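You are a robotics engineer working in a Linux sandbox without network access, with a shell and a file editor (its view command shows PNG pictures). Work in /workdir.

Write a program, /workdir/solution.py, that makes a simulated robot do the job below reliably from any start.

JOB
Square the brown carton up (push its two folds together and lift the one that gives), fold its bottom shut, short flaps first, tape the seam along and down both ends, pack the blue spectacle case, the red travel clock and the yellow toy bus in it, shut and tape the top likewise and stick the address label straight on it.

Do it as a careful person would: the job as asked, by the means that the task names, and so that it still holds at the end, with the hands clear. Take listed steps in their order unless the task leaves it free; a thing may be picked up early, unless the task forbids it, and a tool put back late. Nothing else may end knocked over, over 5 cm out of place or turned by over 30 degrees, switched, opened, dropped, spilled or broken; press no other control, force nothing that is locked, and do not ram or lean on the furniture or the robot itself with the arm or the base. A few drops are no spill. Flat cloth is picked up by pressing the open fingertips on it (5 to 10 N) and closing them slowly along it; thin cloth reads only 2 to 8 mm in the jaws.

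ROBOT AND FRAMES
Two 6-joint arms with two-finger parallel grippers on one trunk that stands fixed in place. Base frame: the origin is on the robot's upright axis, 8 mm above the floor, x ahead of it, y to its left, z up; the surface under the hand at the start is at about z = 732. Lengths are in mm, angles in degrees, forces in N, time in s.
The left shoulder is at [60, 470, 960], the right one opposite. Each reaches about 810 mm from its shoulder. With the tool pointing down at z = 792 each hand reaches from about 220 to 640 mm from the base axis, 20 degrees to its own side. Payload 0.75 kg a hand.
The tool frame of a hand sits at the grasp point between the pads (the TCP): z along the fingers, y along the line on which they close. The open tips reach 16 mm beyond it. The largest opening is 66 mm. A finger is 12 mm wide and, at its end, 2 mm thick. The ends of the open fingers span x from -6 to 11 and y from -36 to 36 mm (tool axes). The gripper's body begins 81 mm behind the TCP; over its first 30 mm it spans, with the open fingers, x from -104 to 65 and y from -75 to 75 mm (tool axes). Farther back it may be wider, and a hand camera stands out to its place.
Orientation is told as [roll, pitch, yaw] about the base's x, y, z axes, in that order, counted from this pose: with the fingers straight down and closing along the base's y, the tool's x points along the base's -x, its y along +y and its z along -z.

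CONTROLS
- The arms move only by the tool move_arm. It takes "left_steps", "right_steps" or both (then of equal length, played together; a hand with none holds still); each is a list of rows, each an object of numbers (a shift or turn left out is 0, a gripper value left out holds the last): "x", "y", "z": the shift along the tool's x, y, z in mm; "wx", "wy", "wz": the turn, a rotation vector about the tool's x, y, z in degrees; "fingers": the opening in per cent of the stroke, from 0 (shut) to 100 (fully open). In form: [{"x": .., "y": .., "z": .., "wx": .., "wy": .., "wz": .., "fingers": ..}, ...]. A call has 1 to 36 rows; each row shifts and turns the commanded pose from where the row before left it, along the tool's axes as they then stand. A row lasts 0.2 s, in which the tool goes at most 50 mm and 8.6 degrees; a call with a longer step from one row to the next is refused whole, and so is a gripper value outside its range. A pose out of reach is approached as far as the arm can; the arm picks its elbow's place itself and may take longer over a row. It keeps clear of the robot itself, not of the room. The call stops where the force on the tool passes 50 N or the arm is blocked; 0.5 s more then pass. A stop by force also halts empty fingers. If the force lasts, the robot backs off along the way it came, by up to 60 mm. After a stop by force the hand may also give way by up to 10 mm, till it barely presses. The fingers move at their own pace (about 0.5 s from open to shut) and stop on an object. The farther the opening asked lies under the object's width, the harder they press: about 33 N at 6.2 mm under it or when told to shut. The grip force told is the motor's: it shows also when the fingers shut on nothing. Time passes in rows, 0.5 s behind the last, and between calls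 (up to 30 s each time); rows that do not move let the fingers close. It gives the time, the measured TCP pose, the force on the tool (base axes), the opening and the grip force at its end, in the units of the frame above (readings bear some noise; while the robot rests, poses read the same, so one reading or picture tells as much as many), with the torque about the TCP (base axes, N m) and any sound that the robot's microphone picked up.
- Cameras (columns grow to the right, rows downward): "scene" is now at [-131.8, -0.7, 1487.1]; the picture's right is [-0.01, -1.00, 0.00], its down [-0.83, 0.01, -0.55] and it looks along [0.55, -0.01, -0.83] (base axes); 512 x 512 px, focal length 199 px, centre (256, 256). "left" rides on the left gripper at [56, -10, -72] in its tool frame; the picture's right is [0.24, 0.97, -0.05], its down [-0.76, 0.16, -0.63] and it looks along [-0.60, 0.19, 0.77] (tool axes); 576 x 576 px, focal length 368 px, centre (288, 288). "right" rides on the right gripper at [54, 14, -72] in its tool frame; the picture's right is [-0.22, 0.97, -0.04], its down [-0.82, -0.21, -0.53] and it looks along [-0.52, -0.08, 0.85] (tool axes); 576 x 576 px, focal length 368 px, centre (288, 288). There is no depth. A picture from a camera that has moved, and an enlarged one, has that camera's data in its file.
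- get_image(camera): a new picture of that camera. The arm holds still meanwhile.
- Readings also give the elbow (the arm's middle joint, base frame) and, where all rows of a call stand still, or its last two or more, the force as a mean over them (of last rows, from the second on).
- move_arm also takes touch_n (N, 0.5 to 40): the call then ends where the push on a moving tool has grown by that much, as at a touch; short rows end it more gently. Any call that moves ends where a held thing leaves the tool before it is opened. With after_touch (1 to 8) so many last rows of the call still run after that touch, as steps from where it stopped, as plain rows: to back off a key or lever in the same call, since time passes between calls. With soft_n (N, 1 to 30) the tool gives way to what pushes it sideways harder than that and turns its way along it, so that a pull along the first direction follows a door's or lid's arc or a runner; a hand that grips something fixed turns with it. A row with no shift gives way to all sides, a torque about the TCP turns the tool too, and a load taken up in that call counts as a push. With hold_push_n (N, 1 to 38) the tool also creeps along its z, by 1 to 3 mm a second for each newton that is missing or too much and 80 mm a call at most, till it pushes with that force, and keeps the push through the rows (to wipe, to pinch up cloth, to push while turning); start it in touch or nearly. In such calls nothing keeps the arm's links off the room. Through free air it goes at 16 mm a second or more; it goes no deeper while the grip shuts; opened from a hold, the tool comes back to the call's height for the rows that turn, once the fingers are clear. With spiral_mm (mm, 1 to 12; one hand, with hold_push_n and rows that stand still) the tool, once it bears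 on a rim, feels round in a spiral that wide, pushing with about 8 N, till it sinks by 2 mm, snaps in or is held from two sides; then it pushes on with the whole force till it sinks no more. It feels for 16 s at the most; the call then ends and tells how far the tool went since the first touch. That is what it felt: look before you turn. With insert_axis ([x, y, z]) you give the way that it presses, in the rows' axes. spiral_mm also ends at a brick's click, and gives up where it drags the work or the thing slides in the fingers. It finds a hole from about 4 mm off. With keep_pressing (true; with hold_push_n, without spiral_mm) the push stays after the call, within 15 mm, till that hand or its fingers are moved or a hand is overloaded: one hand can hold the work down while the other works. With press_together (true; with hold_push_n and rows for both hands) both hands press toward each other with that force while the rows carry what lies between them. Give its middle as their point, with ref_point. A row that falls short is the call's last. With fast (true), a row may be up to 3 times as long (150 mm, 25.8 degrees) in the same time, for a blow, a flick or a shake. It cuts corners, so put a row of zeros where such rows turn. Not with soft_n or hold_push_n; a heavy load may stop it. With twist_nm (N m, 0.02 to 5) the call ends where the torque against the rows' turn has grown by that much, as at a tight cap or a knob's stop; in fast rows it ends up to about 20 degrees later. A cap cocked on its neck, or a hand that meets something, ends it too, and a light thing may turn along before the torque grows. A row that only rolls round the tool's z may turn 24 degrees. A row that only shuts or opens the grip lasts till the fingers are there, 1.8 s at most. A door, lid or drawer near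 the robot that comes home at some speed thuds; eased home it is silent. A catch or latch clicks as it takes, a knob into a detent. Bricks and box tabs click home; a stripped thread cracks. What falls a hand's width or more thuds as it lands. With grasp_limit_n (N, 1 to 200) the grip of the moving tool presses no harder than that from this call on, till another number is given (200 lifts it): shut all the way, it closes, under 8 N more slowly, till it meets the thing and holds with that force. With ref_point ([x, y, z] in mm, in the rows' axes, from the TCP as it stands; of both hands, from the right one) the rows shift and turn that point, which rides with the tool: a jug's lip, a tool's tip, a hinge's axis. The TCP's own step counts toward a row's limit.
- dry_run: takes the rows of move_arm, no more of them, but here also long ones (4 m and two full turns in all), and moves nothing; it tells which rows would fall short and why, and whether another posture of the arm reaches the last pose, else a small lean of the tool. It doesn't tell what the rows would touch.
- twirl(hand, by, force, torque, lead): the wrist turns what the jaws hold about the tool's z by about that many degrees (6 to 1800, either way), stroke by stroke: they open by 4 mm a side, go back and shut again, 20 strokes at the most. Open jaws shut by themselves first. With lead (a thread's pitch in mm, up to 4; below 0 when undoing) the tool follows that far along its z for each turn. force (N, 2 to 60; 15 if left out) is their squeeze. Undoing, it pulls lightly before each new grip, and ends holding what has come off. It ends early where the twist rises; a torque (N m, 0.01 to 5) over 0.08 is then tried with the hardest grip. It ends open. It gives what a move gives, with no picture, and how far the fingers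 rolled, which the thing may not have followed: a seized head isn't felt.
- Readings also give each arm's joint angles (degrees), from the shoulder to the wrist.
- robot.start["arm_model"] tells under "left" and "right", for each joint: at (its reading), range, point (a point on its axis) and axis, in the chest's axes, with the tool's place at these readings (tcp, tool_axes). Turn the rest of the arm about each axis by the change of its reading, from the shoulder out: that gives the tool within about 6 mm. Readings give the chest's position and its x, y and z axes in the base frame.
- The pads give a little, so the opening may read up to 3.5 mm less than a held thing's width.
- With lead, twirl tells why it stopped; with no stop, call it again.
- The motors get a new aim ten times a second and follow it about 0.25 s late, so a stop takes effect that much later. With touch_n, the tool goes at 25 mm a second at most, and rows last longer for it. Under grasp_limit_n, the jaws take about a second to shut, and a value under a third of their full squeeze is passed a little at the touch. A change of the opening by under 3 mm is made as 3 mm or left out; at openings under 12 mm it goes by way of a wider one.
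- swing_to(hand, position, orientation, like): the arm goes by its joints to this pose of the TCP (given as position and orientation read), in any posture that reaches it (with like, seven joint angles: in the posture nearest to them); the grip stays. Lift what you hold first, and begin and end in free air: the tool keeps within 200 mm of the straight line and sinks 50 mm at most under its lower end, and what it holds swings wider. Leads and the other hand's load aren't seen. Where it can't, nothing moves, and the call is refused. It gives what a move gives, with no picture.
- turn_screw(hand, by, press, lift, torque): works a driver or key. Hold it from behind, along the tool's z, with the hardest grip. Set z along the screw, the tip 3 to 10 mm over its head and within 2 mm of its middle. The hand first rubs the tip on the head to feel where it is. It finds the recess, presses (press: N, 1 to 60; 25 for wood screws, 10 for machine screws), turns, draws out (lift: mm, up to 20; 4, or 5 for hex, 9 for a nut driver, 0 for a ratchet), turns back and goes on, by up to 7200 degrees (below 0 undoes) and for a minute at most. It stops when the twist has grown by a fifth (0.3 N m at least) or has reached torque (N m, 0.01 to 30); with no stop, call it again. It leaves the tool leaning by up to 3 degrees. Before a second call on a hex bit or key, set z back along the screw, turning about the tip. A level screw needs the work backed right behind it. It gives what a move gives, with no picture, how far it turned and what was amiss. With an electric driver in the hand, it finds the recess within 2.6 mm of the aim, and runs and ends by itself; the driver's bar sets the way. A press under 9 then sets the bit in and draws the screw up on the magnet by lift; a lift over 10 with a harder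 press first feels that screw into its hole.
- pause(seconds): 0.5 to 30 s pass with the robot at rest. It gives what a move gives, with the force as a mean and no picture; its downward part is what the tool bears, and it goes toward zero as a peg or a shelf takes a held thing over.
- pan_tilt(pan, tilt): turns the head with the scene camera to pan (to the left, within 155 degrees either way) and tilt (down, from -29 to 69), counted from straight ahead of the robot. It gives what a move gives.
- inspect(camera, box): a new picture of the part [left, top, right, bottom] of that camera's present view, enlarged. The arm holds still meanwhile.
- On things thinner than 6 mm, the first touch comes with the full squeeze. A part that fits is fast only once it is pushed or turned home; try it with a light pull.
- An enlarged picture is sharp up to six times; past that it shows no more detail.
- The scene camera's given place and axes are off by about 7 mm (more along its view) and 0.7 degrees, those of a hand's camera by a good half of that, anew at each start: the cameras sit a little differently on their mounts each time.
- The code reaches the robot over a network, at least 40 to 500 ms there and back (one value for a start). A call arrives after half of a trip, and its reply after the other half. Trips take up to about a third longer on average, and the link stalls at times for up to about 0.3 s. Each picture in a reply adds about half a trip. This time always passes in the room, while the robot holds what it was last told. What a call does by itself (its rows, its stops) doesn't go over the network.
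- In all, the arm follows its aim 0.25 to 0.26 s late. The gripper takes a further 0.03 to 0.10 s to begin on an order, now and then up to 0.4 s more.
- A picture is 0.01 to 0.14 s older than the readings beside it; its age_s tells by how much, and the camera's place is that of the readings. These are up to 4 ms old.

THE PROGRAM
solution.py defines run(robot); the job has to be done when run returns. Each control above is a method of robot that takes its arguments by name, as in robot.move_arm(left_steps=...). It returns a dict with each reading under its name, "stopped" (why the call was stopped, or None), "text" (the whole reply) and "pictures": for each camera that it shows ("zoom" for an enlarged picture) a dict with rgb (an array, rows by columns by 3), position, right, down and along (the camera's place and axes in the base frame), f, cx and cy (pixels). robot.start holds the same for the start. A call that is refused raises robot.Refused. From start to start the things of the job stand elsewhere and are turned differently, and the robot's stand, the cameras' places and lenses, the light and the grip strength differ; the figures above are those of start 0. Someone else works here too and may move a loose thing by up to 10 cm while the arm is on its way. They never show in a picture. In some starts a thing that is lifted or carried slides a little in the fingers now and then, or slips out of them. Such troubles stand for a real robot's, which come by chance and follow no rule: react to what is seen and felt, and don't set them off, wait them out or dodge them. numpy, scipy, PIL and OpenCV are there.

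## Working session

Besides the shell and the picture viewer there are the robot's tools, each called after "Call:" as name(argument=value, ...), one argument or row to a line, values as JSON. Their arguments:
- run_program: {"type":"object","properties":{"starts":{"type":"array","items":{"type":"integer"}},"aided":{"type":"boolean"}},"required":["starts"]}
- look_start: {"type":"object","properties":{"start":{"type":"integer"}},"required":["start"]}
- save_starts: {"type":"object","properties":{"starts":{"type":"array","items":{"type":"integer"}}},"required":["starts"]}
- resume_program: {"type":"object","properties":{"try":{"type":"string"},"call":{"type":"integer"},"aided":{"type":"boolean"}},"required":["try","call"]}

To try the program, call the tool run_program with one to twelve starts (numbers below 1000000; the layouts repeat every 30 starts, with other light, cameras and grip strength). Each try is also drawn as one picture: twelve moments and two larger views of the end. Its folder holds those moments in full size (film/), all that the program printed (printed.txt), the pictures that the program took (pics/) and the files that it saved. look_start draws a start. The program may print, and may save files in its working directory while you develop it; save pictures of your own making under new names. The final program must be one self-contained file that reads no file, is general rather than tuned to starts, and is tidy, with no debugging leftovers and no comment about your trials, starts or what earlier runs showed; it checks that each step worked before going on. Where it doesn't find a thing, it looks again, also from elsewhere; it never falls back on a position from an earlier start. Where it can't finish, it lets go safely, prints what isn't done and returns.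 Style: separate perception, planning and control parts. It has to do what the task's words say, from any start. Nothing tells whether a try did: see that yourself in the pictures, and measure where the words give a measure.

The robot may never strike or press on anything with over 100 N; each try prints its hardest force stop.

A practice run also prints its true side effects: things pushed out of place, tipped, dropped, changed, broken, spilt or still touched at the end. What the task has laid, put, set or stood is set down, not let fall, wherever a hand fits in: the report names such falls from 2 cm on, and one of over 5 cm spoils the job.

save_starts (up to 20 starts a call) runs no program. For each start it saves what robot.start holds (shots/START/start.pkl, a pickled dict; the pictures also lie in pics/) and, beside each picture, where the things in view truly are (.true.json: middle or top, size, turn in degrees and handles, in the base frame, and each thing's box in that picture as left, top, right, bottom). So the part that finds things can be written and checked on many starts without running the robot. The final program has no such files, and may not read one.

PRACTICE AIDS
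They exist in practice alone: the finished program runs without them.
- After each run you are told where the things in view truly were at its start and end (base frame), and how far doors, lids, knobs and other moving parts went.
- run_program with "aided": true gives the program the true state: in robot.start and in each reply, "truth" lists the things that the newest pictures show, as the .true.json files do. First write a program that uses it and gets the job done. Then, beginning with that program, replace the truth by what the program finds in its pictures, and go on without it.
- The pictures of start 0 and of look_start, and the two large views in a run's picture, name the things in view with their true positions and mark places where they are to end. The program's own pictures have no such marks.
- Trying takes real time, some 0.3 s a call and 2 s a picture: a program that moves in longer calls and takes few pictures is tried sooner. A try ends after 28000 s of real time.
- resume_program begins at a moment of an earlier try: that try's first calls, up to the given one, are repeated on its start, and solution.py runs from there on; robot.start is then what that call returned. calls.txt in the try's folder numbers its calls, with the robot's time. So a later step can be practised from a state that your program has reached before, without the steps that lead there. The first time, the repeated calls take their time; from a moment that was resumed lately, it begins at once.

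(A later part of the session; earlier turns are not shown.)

Call:
resume_program(
  try="116_start16",
  call=318,
  aided=true,
)

```text
start 16: the program ran to its end; ended at 846 s after 18 calls; force stops 0; side effects: wj carton back bottom is still touched; wj gun is still touched; picture: runs/121_start16/film.png
truly, at the start (base frame, mm): blue spectacle case middle [420.0, 277.0, 755.0], turned 136.0 degrees; brown carton inside top [452.0, -94.0, 809.0], turned -108.0 degrees; red travel clock middle [675.0, 154.0, 748.0], turned -87.0 degrees; yellow toy bus middle [395.0, 106.0, 757.0], turned 22.0 degrees; address label middle [541.0, 84.0, 811.0], turned -94.0 degrees; brown carton back bottom flap middle [368.0, -213.0, 746.0], turned to 0.0 degrees (shut 90.0, open 0.0); brown carton front bottom flap middle [413.0, -80.0, 737.0], turned to 0.0 degrees (shut 90.0, open 0.0); brown carton left bottom flap middle [428.0, -48.0, 744.0], turned to 0.0 degrees (shut 90.0, open 0.0); brown carton back wall middle [450.0, -240.0, 746.0], turned to 178.0 degrees (shut 90.0, open 0.0); brown carton left wall middle [506.0, -74.0, 744.0], turned to 2.0 degrees (shut 90.0, open 0.0); label feeder middle [567.0, 82.0, 773.0], turned -94.0 degrees; brown carton back top flap middle [532.0, -268.0, 746.0], turned to 0.0 degrees (shut 90.0, open 0.0); brown carton front top flap middle [577.0, -135.0, 737.0], turned to 0.0 degrees (shut 90.0, open 0.0); brown carton left top flap middle [584.0, -101.0, 744.0], turned to 0.0 degrees (shut 90.0, open 0.0)
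truly, at the end (base frame, mm): brown carton middle [293.0, -133.0, 857.0], turned -72.0 degrees; blue spectacle case middle [420.0, 277.0, 755.0], turned 136.0 degrees; brown carton inside top [361.0, -110.0, 902.0], turned -72.0 degrees; red travel clock middle [364.0, 194.0, 748.0], turned -87.0 degrees; yellow toy bus middle [457.0, 348.0, 757.0], turned -52.0 degrees; address label middle [541.0, 84.0, 811.0], turned -94.0 degrees; brown carton back bottom flap middle [396.0, -102.0, 908.0], turned to 90.3 degrees (shut 90.0, open 0.0); brown carton left bottom flap middle [339.0, -44.0, 904.0], turned to 90.0 degrees (shut 90.0, open 0.0); red tape gun middle [493.0, -306.0, 1083.0], turned 122.0 degrees; brown carton back wall middle [430.0, -91.0, 857.0], turned to 91.2 degrees (shut 90.0, open 0.0); brown carton front bottom flap middle [327.0, -122.0, 908.0], turned to 90.2 degrees (shut 90.0, open 0.0); brown carton left wall middle [328.0, -10.0, 857.0], turned to 88.8 degrees (shut 90.0, open 0.0); brown carton right bottom flap middle [384.0, -179.0, 904.0], turned to 90.0 degrees (shut 90.0, open 0.0); brown carton back top flap middle [430.0, -91.0, 771.0], turned to 0.1 degrees (shut 90.0, open 0.0); brown carton right wall middle [395.0, -213.0, 857.0], turned to 88.8 degrees (shut 90.0, open 0.0); brown carton left top flap middle [328.0, -10.0, 775.0], turned to -0.2 degrees (shut 90.0, open 0.0)
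truly, parts that move: brown carton back bottom flap turns from 90 (shut) to 0 (open) degrees: 0 at the start, 0 to 90.3 on the way, 90.3 at the end; brown carton front bottom flap turns from 90 (shut) to 0 (open) degrees: 0 at the start, 0 to 90.3 on the way, 90.2 at the end; brown carton left bottom flap turns from 90 (shut) to 0 (open) degrees: 0 at the start, 0 to 90 on the way, 90 at the end; brown carton back wall turns from 90 (shut) to 0 (open) degrees: 178 at the start, 91.2 to 178 on the way, 91.2 at the end; brown carton left wall turns from 90 (shut) to 0 (open) degrees: 2 at the start, 2 to 88.8 on the way, 88.8 at the end; brown carton back top flap turns from 90 (shut) to 0 (open) degrees: 0 at the start, -1.5 to 1.3 on the way, 0.1 at the end; brown carton front top flap turns from 90 (shut) to 0 (open) degrees: 0 at the start, 0 to 0 on the way, 0 at the end; brown carton left top flap turns from 90 (shut) to 0 (open) degrees: 0 at the start, -0.2 to 0 on the way, -0.2 at the end
```

```bash
cd /workdir; bash dev/s.sh "$(ls runs | tail -1)"
```

```text
## 121_start16
resumed at 314
#316 trial L [400,-79,910] sf[4,1,0] F[-4,3,3] w0
#317 trial L [407,-74,914] sf[-3,-3,-4] F[1,1,5] w0
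lean 72.19962697051056
TEST flatter
#318 test L [408,-72,932] sf[-4,-5,-1] F[0,0,-2] w0
#319 t=823 view PEEP<test [316,-160,893] -57 96
#320 test L [408,-73,914] sf[-4,-4,-4] F[0,1,4] w0
#321 trial L [406,-78,916] sf[-1,0,-6] F[4,-3,-1] w0
TEST roll+
#322 test L [404,-77,935] sf[0,0,-5] F[3,-1,-1] w0
#323 t=830 view PEEP<test [296,-132,857] -73 90
#324 test L [404,-78,914] sf[0,1,-3] F[0,0,3] w0
#325 trial L [402,-77,913] sf[3,0,-3] F[0,0,1] w0
TEST roll-
#326 test L [403,-77,934] sf[1,-1,-4] F[1,-2,-2] w0
#327 t=838 view PEEP<test [292,-132,857] -72 90
#328 test L [403,-77,914] sf[1,0,-3] F[0,0,2] w0
#329 trial L [395,-67,917] sf[1,-1,-9] F[3,-4,0] w0
TEST steeper
#330 test L [392,-63,933] sf[1,-2,-6] F[4,-2,0] w0
#331 t=844 view PEEP<test [292,-132,857] -72 90
#332 test L [394,-68,911] sf[2,0,-3] F[-3,3,1] w0
== trial done #332 t=846
```

```bash
cd /workdir && ls && wc -l src/*.py && ls runs | tail -30 && cat build.py
```

```text
build.py
dev
pics
runs
shots
solution.py
src
start0
tmp
   164 src/a_geom.py
   177 src/b_robot.py
   178 src/c_picture.py
   179 src/d_match.py
   181 src/e_things.py
   146 src/f_carton.py
   225 src/g_scene.py
   139 src/h_plan.py
   241 src/i_plan_steps.py
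   385 src/j_plan_flaps.py
   128 src/k_plan_pack.py
    80 src/l_plan_gun.py
   173 src/m_control.py
   302 src/n_hands.py
   131 src/o_gun.py
   132 src/p_job.py
   235 src/q_job.py
   205 src/r_job.py
    44 src/y_main.py
   104 src/z_dev.py
  3549 total
112_start15
112_start17
112_start18
112_start20
112_start24
112_start25
112_start27
112_start29
112_start5
112_start8
113_start10
114_start5
115_start5
116_start1
116_start10
116_start11
116_start15
116_start16
116_start20
116_start21
116_start25
116_start29
116_start5
116_start6
116_start8
117_start11
118_start11
119_start11
120_start16
121_start16
"""build.py final | build.py step,step,... [RUN CHECKPOINT] [extra.py]"""
import sys,glob,zlib,base64,re
a=sys.argv[1:]; extra=''.join(open(x).read() for x in a if x.endswith('.py')); a=[x for x in a if not x.endswith('.py')]
s=''.join(open(f).read() for f in sorted(glob.glob('/workdir/src/[a-y]_*.py')))
if a[0]!='final':
    st=[]
    for g,cp in zip(a[1::2],a[2::2]):
        for d in sorted(glob.glob(f'/workdir/runs/{g}')):
            st.append(base64.b64encode(zlib.compress(open(f'{d}/cp_{cp}.pkl','rb').read())).decode())
            print(d,re.findall(f'== {cp} done (#\\d+)',open(d+'/log.txt').read()))
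    s+=open('/workdir/src/z_dev.py').read()+extra+f'\nSTATE={st!r}\n'
    if ':' in a[0]:
        lo,hi=a[0].split(':'); s+=f'_N=[n for n,_ in Job.STEPS]\nDEV_STEPS=_N[_N.index({lo!r}) if {lo!r} else 0:_N.index({hi!r})+1 if {hi!r} else None]\n'
    else: s+=f'DEV_STEPS={a[0].split(",")!r}\n'
open('/workdir/solution.py','w').write(s.rstrip()+'\n'); compile(s,'solution.py','exec')
```

```bash
cd /workdir && cat src/r_job.py
```

```text
class Taping(Folding):
    """Taping the seam with the gun in the right hand, while the left holds the carton."""

    half_taped = False

    def hold_down(self, planner):
        """Press on the long flaps with the left hand till they lie flat."""
        above, down = planner(self.scene.carton, self.scene.boxes()).needed
        self.travel('left', above.pose, above.width)
        for more in (0, 6, 12):
            self.rig.move(step=8, rest=1, left=down._replace(push=down.push - more * UP))
            if abs(self.arms['left'].shortfall[2]) < 6:
                return
        raise Mishap('the long flaps do not lie flat')

    def press_roller(self, tracks, effort):
        """Roll along some tracks; correct the gun's seat by where the carton is felt, and tell by how much."""
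        arm, carton = self.arms['right'], self.scene.carton
        rolled = self.rig.move(step=6, turn=3, right=[track.goal(carton, self.gun_seat, effort) for track in tracks])
        self.check_hold('right')
        gun, inward = arm.pose @ self.gun_seat.inverse(), tracks[-1].inward(carton)
        sunk, felt = tracks[-1].sunk(carton, gun), tracks[-1].felt(carton, gun)
        log('sunk', round(sunk, 1), f0(felt.at(ROLLER) - arm.pose.at(arm.load.contact)))
        aside = norm(np.cross(arm.shortfall, inward))
        if not rolled or aside > 18 or norm(felt.at(ROLLER) - arm.pose.at(arm.load.contact)) > 55:
            raise Mishap('the roller has left its way')
        self.gun_seat = felt.inverse() @ arm.pose
        return sunk

    def roll_along(self, stretches):
        """Go over a stretch again, and harder, if the roller has hardly borne.

        If no tape is heard to come off, the roller is first looked at and set on anew."""
        for stretch in stretches:
            self.rig.heard.clear()
            sunk, again = self.press_roller(stretch, 1.0), stretch[-2:]
            if 'rip' not in self.rig.heard:
                self.see_gun_seat()
                sunk = self.press_roller([track._replace(off=8) for track in again[::-1]] + again, 1.1)
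            for allowed in (4, 14 if stretch[-1].normal else 4):
                if sunk > allowed:
                    sunk = self.press_roller(again, 1.1)

    def cut_tape(self):
        for track in CUTS:
            if 'snap' not in self.rig.heard[-1:]:
                self.rig.move(step=8, turn=2, right=track.goal(self.scene.carton, self.gun_seat, 0.7))

    @persistent
    def draw_tape(self):
        scene = self.scene
        if self.half_taped:
            self.park('left')
            shapes = [scene.carton._replace(flaps=vec(angle, 90, angle, 90)) for angle in (FOLDED, 90)]
            self.find_carton(scene.carton, ['left'], shear=0, shapes=shapes)
        if not self.has_room(taping_slacks, but=[GUN]):
            if self.gun_is_out:
                self.put_gun_back()
            self.settle(taping_slacks)
        carton = scene.carton
        self.wield_gun()
        self.travel('left', *plan_seam_hold(carton, scene.boxes()).needed[0][:2])
        self.check_unmoved(self.find_carton(carton, ['left'], shear=0).base, carton.base)
        scene.carton, self.half_taped = carton, True
        self.hold_down(plan_seam_hold)
        self.rig.move(step=12, right=[track.goal(carton, self.gun_seat) for track in ONTO_RIGHT_END])
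        self.roll_along(UP_AND_OVER)
        scene.carton = carton = carton._replace(flaps=np.full(4, 90.0))
        self.shift({'left': 30 * UP}, step=10)
        self.hold_down(plan_side_hold)
        self.roll_along(ON_AND_DOWN)
        self.cut_tape()
        self.rig.move(step=16, right=[track.goal(carton, self.gun_seat) for track in BACK_OVER])
        self.shift({'left': 30 * UP}, step=10)
        self.half_taped = False

    def check_tape(self):
        plan = plan_end_view(self.look_over(self.scene.carton), self.scene.boxes())
        if not self.scene.seam_is_taped():
            raise Mishap('the tape has gaps')
        if plan:
            self.travel('right', plan.option, WIDEST)
            if not shows_tape(self.rig.hand_view('right'), self.scene.carton, RIGHT_END):
                raise Mishap('the tape does not reach down the right end')

    @persistent
    def tape_seam(self):
        self.draw_tape()
        self.put_gun_back()
        self.check_tape()


class Packing(Taping):
    """Putting the items in."""

    @persistent
    def pack_item(self, kind):
        scene = self.scene
        self.park(*SIDES)
        if scene.is_packed(kind):
            scene.taken.add(kind)
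            return
        self.settle(filling_slacks)
        plan = plan_packing(scene, self.find(kind))
        if not plan:
            self.put_aside(kind)
            raise Mishap(f'the {kind.name} had to be laid ready')
        thing, lean = plan.option
        grasp = packing_grasp(thing, lean)
        self.pick_up(thing, grasp)
        for _ in range(3):
            planned = scene.carton
            if packing_slack(planned, scene.fixtures(), thing, lean) <= 0:
                self.put_down(thing, thing.pose, grasp)
                raise Mishap('the carton has been moved out of reach')
            high, entering, low, tool = packing_way(planned, thing, lean)
            self.travel('left', high)
            if self.find_carton(planned, shear=0).base.gap(planned.base)[0] < 10 and not self.stood_back:
                break
        self.rig.move(step=12, left=[entering, low])
        self.check_hold('left')
        self.set_down('left', tool, 16)
        self.release('left', min(self.arms['left'].width + 9, WIDEST))
        self.rig.move(step=10, left=[tool.shifted(35 * packed_pose(planned, thing, lean).R[:, 2]), entering, high])
        scene.suppose_under(kind, tool.p)
        self.look_over(planned)
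        if not scene.is_packed(kind) and scene.look_for(kind):
            raise Mishap(f'the {kind.name} is not in the carton')
        scene.taken.add(kind)

    def pack(self):
        for kind in ITEMS:
            self.pack_item(kind)


class Labelling(Packing):
    """Sticking the label on: the left hand lays it down, the right one presses it."""

    @persistent
    def take_label(self):
        self.look_over(self.scene.carton)
        self.find(LABEL)
        grip = plan_label(self.scene, self.settle(labelling_slacks), self.scene.boxes()).needed
        near, before, *onto, peeled, lifted = grip.taking(self.scene)
        self.travel('left', near, 30)
        if self.scene.is_gone(LABEL):
            raise Mishap('the label is not where it was')
        self.rig.move(step=6, left=[before, *onto])
        self.rig.grip(left=0)
        self.rig.move(step=6, left=[peeled, lifted])
        return grip

    def bring_label(self, grip):
        """Carry the label to above its place on the carton; gives that place."""
        for _ in range(3):
            carton, boxes = self.scene.carton, self.scene.boxes()
            if min(laying_slack(carton, boxes, grip), plan_smoothing(carton, boxes).slack) <= 0:
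                raise Trouble('the carton has been moved out of reach')
            self.arms['left'].load = HELD_LABEL
            self.travel('left', grip.laying(carton.rim @ LABEL_PLACE)[0])
            self.arms['left'].load = NO_LOAD
            if self.find_carton(carton, ['right'], shear=0).base.gap(carton.base)[0] < 10:
                break
        return self.scene.carton.rim @ LABEL_PLACE

    @persistent
    def lay_label(self):
        """Lay the label on the carton, anew if it lies askew; gives the poses by which the hand lets go of it."""
        grip = self.take_label()
        aim = place = self.bring_label(grip)
        for tries_left in (2, 1, 0):
            self.rig.move(step=5, left=grip.laying(aim))
            seen = self.from_elsewhere(lambda: self.scene.look_at_label(place))
            if seen and (abs(seen.yaw - place.yaw) < 3 or not tries_left):
                return grip.leaving(aim)
            self.rig.move(step=5, left=grip.laying(aim)[::-1])
            if not seen:
                raise Mishap('the label has not come along')
            aim = place @ seen.inverse() @ aim

    def dab(self, spots, width, stay=False):
        """Press both right fingertips on the label at some spots along it."""
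        carton = self.scene.carton
        axes = plan_smoothing(carton, self.scene.boxes()).needed
        goals = [Goal(tip_pose((carton.rim @ LABEL_PLACE).at((x, 0, height)), axes), width, -force * UP)
                 for x in spots for height, force in ((9, 0), (0, 0), (0, 10), (0, 10), (0, 10), (0, 0), (9, 0))]
        if norm(self.arms['right'].tip - goals[0].pose.p) > 60:
            self.travel('right', goals[0].pose.shifted(40 * UP), width)
        self.rig.move(step=8, right=goals[:-2] if stay else goals)

    def stick_label(self):
        leaving = self.lay_label()
        self.dab((40, 14, -8), 44, stay=True)
        self.rig.grip(left=9)
        self.rig.move(step=4, left=leaving)
        self.shift({'right': 9 * UP}, step=8)
        self.dab(steps(48, 16), 54)
        self.dab(-steps(48, 16), 18)
        self.withdraw('right', 60)
        place = self.look_over(self.scene.carton).rim @ LABEL_PLACE
        seen = self.from_elsewhere(lambda: self.scene.look_at_label(place))
        if not seen or abs(seen.yaw - place.yaw) > 5:
            raise Trouble('the label does not lie straight on the carton')
```

```bash
cd /workdir && cat src/n_hands.py src/m_control.py
```

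```text
def persistent(step):
    """Make a step begin anew after a mishap, a few times over."""
    @functools.wraps(step)
    def attempts(worker, *arguments):
        for tries_left in range(11, -1, -1):
            try:
                return step(worker, *arguments)
            except Mishap as mishap:
                if not tries_left:
                    raise Trouble(str(mishap)) from None
                print(f'Once more, since {mishap}.')
                worker.back_off()
    return attempts


class Worker:
    """The skills that the steps of the job share: going about safely, and looking again."""

    HEAD = (-15, 53)

    def __init__(self, robot):
        self.rig = Rig(robot)
        self.arms = self.rig.arms
        self.scene = Scene(self.rig.calibration, self.rig.view)
        self.held, self.stood_back = {}, False

    def gap_to_other(self, side, pose, width):
        arm = self.arms[side]
        room = Room(side, self.arms[OTHER[side]].boxes(), arm.width if width is None else width, arm.load)
        return room.gaps(arm.inverse(pose)).min()

    def travel(self, side, pose, width=None):
        """Take a hand through free air to a pose."""
        arm, scene = self.arms[side], self.scene
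        if self.gap_to_other(side, pose, width) < 5 and not self.arms[OTHER[side]].push.any():
            self.park(OTHER[side])
        for _ in range(3):
            boxes = scene.boxes() + [scene.top()] + self.arms[OTHER[side]].boxes()
            boxes += [] if Carton in scene.taken else [scene.carton.box]
            path = Room(side, boxes, max(arm.width, width or 0), arm.load).route(arm.q, pose)
            arrived = self.rig.move(**{side: [Goal(step, width) for step in path]})
            self.check_hold(side)
            if arrived and (not arm.sure or norm(arm.shortfall) > 5):
                self.rig.swing(side, pose)
            if arrived and arm.sure:
                return
        raise Trouble(f'the {side} hand does not get to its place')

    def travel_both(self, goals):
        for side in sorted(goals, key=lambda side: -self.gap_to_other(side, *goals[side][:2])):
            self.travel(side, *goals[side][:2])

    def shift(self, shifts, width=None, **options):
        """Move hands straight by so much from where they are meant to be."""
        return self.rig.move(**options, **{side: Goal(self.arms[side].aim.shifted(shift), width)
                                           for side, shift in shifts.items()})

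    def set_down(self, side, pose, slide):
        """Lower a load till the table takes it over; it may have slid in the jaws by up to so many mm."""
        arm = self.arms[side]
        shortfall, force = np.clip(arm.shortfall[2], -3, 0), arm.force[2]
        for height in np.arange(slide, -5, -5):
            moved = self.rig.move(step=6, **{side: pose.shifted(height * UP)})
            if not moved or shortfall - arm.shortfall[2] > (3 if arm.force[2] > force + 3 else 7):
                break

    def withdraw(self, side, height):
        self.rig.move(step=15, **{side: raised(side, self.arms[side].aim, height)})

    def back_off(self):
        """Raise the hands that are at the carton."""
        box = self.scene.carton.box
        for side, arm in reversed(self.arms.items()):
            lowest = arm.pose.at(arm.load.contact)
            if box.distance(lowest) < 25:
                self.rig.move(step=10, **{side: Goal()})
                self.withdraw(side, box.corners()[:, 2].max() + 40 - lowest[2])

    def park(self, *sides):
        for side in sides:
            if self.arms[side].pose.gap(PARKED[side])[0] > 20:
                self.travel(side, PARKED[side])

    def from_elsewhere(self, look, free_hands=()):
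        """Repeat a look till it finds something: with the hands out of the way, then with the head turned."""
        found = look()
        self.stood_back = not found
        if not found:
            self.park(*free_hands)
            found = look()
        if not found:
            for pan in (14, -14):
                self.rig.turn_head(self.HEAD[0] + pan, self.HEAD[1])
                found = found or look()
            self.rig.turn_head(*self.HEAD)
        return found

    def peek_for(self, side, kind):
        """Look for a thing with a hand's camera: where it was, and along the robot's own front."""
        scene = self.scene
        spots = [thing.middle for thing in scene.lying([kind])]
        for spot in spots + [vec(210, SIDES[side] * y, scene.table) for y in (350, 150, -50)]:
            plan = plan_peek(scene, side, spot)
            if plan:
                self.travel(side, plan.option[0], WIDEST)
                if scene.find_in(self.rig.hand_view(side), kind, spot, 160):
                    return scene.things[kind]
        raise Trouble(f'the {kind.name} is nowhere to be seen')

    def find(self, kind):
        side = 'right' if kind is GUN else 'left'
        self.park(side)
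        thing = self.from_elsewhere(lambda: self.scene.look_for(kind), SIDES)
        return thing or self.peek_for(side, kind)

    def find_carton(self, guess, free_hands=SIDES, **latitude):
        self.scene.carton = guess
        carton = self.from_elsewhere(lambda: self.scene.look_at_carton(guess, **latitude), free_hands)
        if not carton:
            raise Trouble('the carton is not to be seen in the shape that it should have')
        return carton

    def check_unmoved(self, seen, planned):
        """Make sure that the last look left both a thing and the hands where they were expected."""
        moved, turned = seen.gap(planned)
        if moved > 10 or turned > 8 or self.stood_back:
            raise Mishap('a thing is not where it was')

    def survey(self):
        if not self.from_elsewhere(lambda: self.scene.survey() is None):
            raise Trouble(f'the {self.scene.survey() or "table"} is nowhere to be seen')
        for kind in ITEMS:
            if kind not in self.scene.things:
                self.peek_for('left', kind)

    def drag(self, ways):
        """Slide something over the table under the shut fingers. Their push is kept even, or they would wedge."""
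        def advance(share):
            moved = self.rig.move(**{side: Goal(way[1].toward(way[-2], share).shifted(rises[side] * UP), None, pushes[side])
                                     for side, way in ways.items()})
            for side, arm in arms.items():
                excess = arm.force[2] - DRAG_PUSH
                more = vec(*0.25 * (arm.shortfall - offsets[side])[:2], 0.3 * excess)
                pushes[side] = np.clip(pushes[side] + more, -12, 12)
                rises[side] = np.clip(rises[side] + 0.1 * excess, -12, 12)
            return moved

        self.travel_both({side: Goal(way[0], 0) for side, way in ways.items()})
        self.rig.move(step=8, **{side: way[1] for side, way in ways.items()})
        arms, pushes, rises = {side: self.arms[side] for side in ways}, dict.fromkeys(ways, -4 * UP), dict.fromkeys(ways, 0.0)
        offsets = {side: arm.shortfall for side, arm in arms.items()}
        for _ in range(10):
            if not advance(0) or all(abs(arm.force[2] - DRAG_PUSH) < 3.5 for arm in arms.values()):
                break
        count = int(max(way[1].gap(way[-2])[0] for way in ways.values()) / 10) + 2
        for share in np.minimum(np.arange(1, count + 3) / count, 1):
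            if not advance(share):
                break
        self.rig.move(step=10, **{side: [arm.pose.shifted(3 * UP), arm.pose.shifted(28 * UP)] for side, arm in arms.items()})

    def grasp(self, side, what, load, width):
        """Shut the jaws on a thing of about some width."""
        self.rig.grip(**{side: 0})
        self.held[side] = what, width
        self.scene.taken.add(what)
        self.check_hold(side)
        self.arms[side].load = load

    def check_hold(self, side):
        if side in self.held:
            arm, (what, width) = self.arms[side], self.held[side]
            if not 0.7 * width - 1.5 < arm.width < 1.15 * width + 2:
                self.scene.suppose_under(what, arm.pose.at(arm.load.centre))
                self.release(side, WIDEST)
                raise Mishap(f'the {side} hand has missed or lost what it was to hold')

    def release(self, side, width):
        self.arms[side].load = NO_LOAD
        self.scene.taken.discard(self.held.pop(side)[0])
        self.rig.move(rest=1, **{side: Goal()})
        self.rig.grip(**{side: width})

    def straddle(self, side, kind, pose, width):
        """Bring the open fingers down on either side of a thing. They feel their way, lest they tip it and it wedges."""
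        def sinks_to(goal):
            return self.rig.move(step=8, touch_n=15, **{side: goal}) and self.arms[side].shortfall[2] > -6

        self.travel(side, from_above(pose)[0], width)
        if self.scene.is_gone(kind):
            raise Mishap(f'the {kind.name} is not where it was')
        for aside in (0, 5, -5):
            beside = pose.shifted(aside * pose.R[:, 1])
            if aside:
                self.rig.move(step=8, **{side: [self.arms[side].pose.shifted(10 * UP), from_above(beside)[0]]})
            if sinks_to(beside.shifted(11 * UP)) and sinks_to(beside):
                return
        self.withdraw(side, 80)
        raise Mishap(f'a finger came down on the {kind.name}')

    def pick_up(self, thing, grasp):
        """Take an item in the left hand."""
        self.scene.things[thing.kind] = thing
        pose = thing.pose @ grasp
        self.straddle('left', thing.kind, pose, WIDEST)
        self.grasp('left', thing.kind, Load.held_by(pose, [thing.box], ITEM_WEIGHT), thing.size[1])
        self.shift({'left': 50 * UP}, step=12)
        self.check_hold('left')

    def put_down(self, thing, place, grasp):
        self.travel('left', (place @ grasp).shifted(30 * UP))
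        self.set_down('left', place @ grasp, 9)
        self.release('left', WIDEST)
        self.scene.things[thing.kind] = thing._replace(pose=place)
        self.withdraw('left', 60)
        self.find(thing.kind)

    def pull_nearer(self, thing):
        """Slide an item to where it can be picked up, or put aside another one that hinders this."""
        scene, plan = self.scene, plan_pull(self.scene, thing)
        if plan:
            moved, way = plan.option
            self.drag({'left': way})
            scene.things[thing.kind] = moved
            return
        for other in scene.lying(ITEMS):
            if plan_pull(scene.imagined(without=other.kind), thing) and plan_aside(scene, other):
                return self.put_aside(other.kind)
        raise Trouble(f'the {thing.kind.name} is out of reach')

    @persistent
    def put_aside(self, kind, site=None):
        """Bring an item to a free place on the left, within easy reach also once the carton is at a site."""
        thing = self.find(kind)
        plan = site and plan_aside(self.scene, thing, while_packing(self.scene, site)) or plan_aside(self.scene, thing)
        if not plan:
            self.pull_nearer(thing)
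            raise Mishap(f'the {kind.name} had to be pulled nearer')
        grasp, place = plan.option
        self.pick_up(thing, grasp)
        self.put_down(thing, place, grasp)

    def clear_site(self, options, slacks):
        """Choose among some places for the carton, and put aside the items that are in the way there."""
        for _ in range(5):
            place, in_the_way = choose_place(self.scene, options, slacks).needed
            in_the_way += hemmed_in(self.scene, place)
            log('site', f0([*place.base.p[:2], place.base.yaw]), *[k.name.split()[1] for k in in_the_way])
            if not in_the_way:
                return place
            self.put_aside(in_the_way[0], place)
        return best_of(options, least(functools.partial(slacks, boxes=self.scene.boxes()))).needed

    def show_fingers(self):
        """Show the fingertips to the head's camera in several postures."""
        seen = dict.fromkeys(SIDES, 0)
        for pair in SHOWN:
            poses = {side: tip_pose(place[:3], tool_axes(*place[3:])) for side, place in zip(SIDES, pair)}
            poses = {side: pose for side, pose in poses.items()
                     if Room(side, self.scene.boxes()).gaps(self.arms[side].inverse(pose)).min() > 25}
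            if len(poses) < 2 or min(seen.values()) >= 5:
                continue
            self.travel_both({side: Goal(pose, WIDEST) for side, pose in poses.items()})
            left, right = (arm.tip for arm in self.arms.values())
            picture = self.rig.raw_view((left + right) / 2, norm(left - right) / 2 + 100)
            for side, arm in self.arms.items():
                seen[side] += self.rig.calibration.see_fingers(picture, side, arm.q_read, arm.width)
        if min(seen.values()) < 2:
            raise Trouble('the fingertips are not to be seen')
        self.rig.calibration.solve()

    def touch_table(self, side, near):
        arm, plan = self.arms[side], plan_touch(self.scene, side, near)
        if not plan:
            return
        pose, first = plan.option[0], 8 if self.rig.calibration.touches else 28
        self.travel(side, pose.shifted(75 * UP), 0)
        if self.rig.move(step=5, touch_n=15, **{side: pose.shifted(first * UP)}):
            for height in range(first - 4, -60, -4):
                before = arm.tip[2]
                if not self.rig.move(**{side: pose.shifted(height * UP)}):
                    break
                if arm.force[2] > 20 or (before - arm.tip[2] < 1.5 and arm.shortfall[2] < -3.5):
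                    self.rig.calibration.touch(side, arm.q_read)
                    break
        self.rig.move(**{side: pose.shifted(75 * UP)})

    def get_ready(self):
        """Find the things, and bring camera, arms and table into one frame."""
        for side in SIDES:
            self.rig.swing(side, PARKED[side])
        self.rig.turn_head(*self.HEAD)
        self.survey()
        self.show_fingers()
        for side, places in (('right', ((380, -40), (330, -480))), ('left', ((330, 260), (340, 0)))):
            for near in places:
                self.touch_table(side, near)
            self.park(side)
        if not self.rig.calibration.touches:
            raise Trouble('the table is not to be felt')
        self.survey()


# ======================================================================================
# Control
# ======================================================================================

class Arm(Kinematics):
    """What is known of one arm: its readings, where it is meant to be, and the command that holds it there."""

    def __init__(self, side, calibration, reply):
        super().__init__(side)
        self.calibration, self.load = calibration, NO_LOAD
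        self.read(reply)
        self.forget_command()
        self.opening = self.width

    def read(self, reply):
        turn = Rotation.from_euler('xyz', reply[self.side + '_orientation'], degrees=True).as_matrix()
        reading = Pose(vec(*reply[self.side + '_position']), turn @ TOOL_DOWN)
        self.q_read = self.inverse(reading, np.delete(reply[self.side + '_joint angles'], 2))
        self.width = reply[self.side + '_gripper_width']
        self.force = vec(*reply[self.side + '_force'])

    def forget_command(self):
        """After a stop the command is only roughly known, till the next swing sets it anew."""
        self.command, self.sure = self.forward(self.q_read), False
        self.q_aim, self.moving, self.push = self.q_read, np.zeros(6), NO_PUSH

    @property
    def zeros(self):
        return self.calibration.joints(self.side)

    @property
    def q(self):
        return self.q_read + self.zeros

    @property
    def pose(self):
        return self.forward(self.q)

    @property
    def tip(self):
        return self.pose.at(TIP)

    @property
    def aim(self):
        return self.forward(self.q_aim + self.zeros)

    @property
    def shortfall(self):
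        """The way from the fingertips to where they are meant to be."""
        return self.aim.at(TIP) - self.tip

    def solids(self):
        return hand_solids(self.pose, self.width) + [link.corners() for link in self.links(self.q)]

    def boxes(self):
        return hand_boxes(self.pose) + self.links(self.q) + self.load.placed(self.pose)

    def command_for(self, pose, push, moving):
        q = self.inverse(pose, self.q_aim) - self.zeros
        return self.forward(q + self.lead(q, moving, push, self.load))

    def next_row(self, pose, width, push):
        q = self.inverse(pose, self.q_aim) - self.zeros
        self.moving = np.clip(self.moving + (q - self.q_aim) / 0.15, -1, 1)
        command = self.command_for(pose, push, self.moving)
        step = self.command.inverse() @ command
        shift, turn = step.p, to_rotvec(step.R)
        shift, turn = shift / max(1.0, norm(shift) / 49), turn / max(1.0, norm(turn) / 8.4)
        self.command, self.q_aim, self.push = self.command @ Pose(shift, from_rotvec(turn)), q, push
        row = dict(zip(('x', 'y', 'z', 'wx', 'wy', 'wz'), np.round((*shift, *turn), 4).tolist()))
        if width is not None:
            self.opening, row['fingers'] = width, float(np.clip(100 * width / WIDEST, 0, 100))
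        return row


class Rig:
    """The robot's controls, with the sag and the friction of the soft joints allowed for."""

    def __init__(self, robot):
        self.robot = robot
        self.calibration = Calibration()
        self.arms = {side: Arm(side, self.calibration, robot.start) for side in SIDES}
        self.wide_view = None
        self.heard = []

    def _take(self, reply):
        for arm in self.arms.values():
            arm.read(reply)
        self.heard += re.findall(r'\w+', ' '.join(re.findall(r'heard: (.*)', reply['text'])))
        return reply

    def _rows(self, goals, step, turn):
        """Rows that take the hands through their goals side by side."""
        rows = {side: [] for side in goals}
        for index in range(max(map(len, goals.values()))):
            legs, count = [], 1
            for side, own in goals.items():
                arm, goal = self.arms[side], own[min(index, len(own) - 1)]
                end = goal._replace(pose=goal.pose or arm.aim)
                legs.append((arm, Goal(arm.aim, arm.opening, arm.push), end))
                distance, angle = arm.command.gap(arm.command_for(end.pose, end.push, arm.moving))
                count = max(count, int(np.ceil(max(distance / step, angle / turn))))
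            for share in np.arange(1, count + 1) / count:
                for arm, start, end in legs:
                    rows[arm.side].append(arm.next_row(*start.toward(end, share)))
        return rows

    def move(self, step=36.0, turn=7.0, rest=0, **orders):
        """Lead one hand or both (left=..., right=...) through poses or goals; False if that was stopped.

        Other orders are passed on to the robot."""
        goals = {side: as_goals(orders.pop(side)) for side in SIDES if side in orders}
        rows = {side: own + [{'x': 0.0}] * rest for side, own in self._rows(goals, step, turn).items()}
        for first in range(0, len(next(iter(rows.values()))), 36):
            part = {side + '_steps': own[first:first + 36] for side, own in rows.items()}
            reply = self._take(self.robot.move_arm(**part, **orders))
            if reply['stopped']:
                for side in SIDES if 'measured one' in reply['stopped'] else goals:
                    self.arms[side].forget_command()
                return False
            for side in goals:
                self.arms[side].sure &= side + ' hand out of reach' not in reply['text'] and 'hold_push_n' not in orders
        return True

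    def grip(self, **widths):
        """Set the jaws of one hand or both, with the arms at rest."""
        return self.move(rest=2, **{side: Goal(None, width, self.arms[side].push) for side, width in widths.items()})

    def swing(self, side, pose):
        """Go to a pose in free air by the robot's own means, which also sets the command anew."""
        arm = self.arms[side]
        q = arm.inverse(pose) - arm.zeros
        moving = np.clip(q - arm.q_read, -1, 1)
        command = arm.forward(q + arm.lead(q, moving, NO_PUSH, arm.load))
        orientation = Rotation.from_matrix(command.R @ TOOL_DOWN).as_euler('xyz', degrees=True)
        try:
            reply = self._take(self.robot.swing_to(hand=side, position=command.p.tolist(),
                                                   orientation=orientation.tolist(), like=np.insert(q, 2, 0).tolist()))
        except self.robot.Refused:
            return False
        arm.forget_command()
        if not reply['stopped']:
            arm.command, arm.sure, arm.q_aim, arm.moving = command, True, q, moving
        return arm.sure

    def turn_head(self, pan, tilt):
        self._take(self.robot.pan_tilt(pan=pan, tilt=tilt))
        self._take(self.robot.pause(seconds=0.5))
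        self.wide_view = Picture.from_reply(self.robot.get_image(camera='scene')['pictures']['scene'])

    def raw_view(self, point, reach):
        """An enlarged picture of what lies within some mm of a point, with the camera as it is told."""
        size = self.wide_view.rgb.shape[0]
        half = int(np.clip(reach * self.wide_view.scale(point), 30, size / 2))
        left, top = np.clip(self.wide_view.project(point).astype(int) - half, 0, size - 2 * half).tolist()
        reply = self.robot.inspect(camera='scene', box=[left, top, left + 2 * half, top + 2 * half])
        return Picture.from_reply(reply['pictures']['zoom'])

    def view(self, point, reach):
        """The same with the calibrated camera, and the mask of what the robot itself hides."""
        picture = self.raw_view(point, reach).corrected(self.calibration.camera)
        solids = [solid for arm in self.arms.values() for solid in arm.solids()]
        picture.hidden = picture.cover(solids + TRUNK_SOLIDS, 1 + 4 * picture.scale(point))
        return picture

    def hand_view(self, side):
        """A picture from a hand's camera, likewise."""
        arm, picture = self.arms[side], Picture.from_reply(self.robot.get_image(camera=side)['pictures'][side])
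        picture.camera = arm.pose @ arm.forward(arm.q_read).inverse() @ picture.camera
        picture.hidden = picture.cover(hand_solids(arm.pose, arm.width)[:2] + TRUNK_SOLIDS, 15)
        return picture
```

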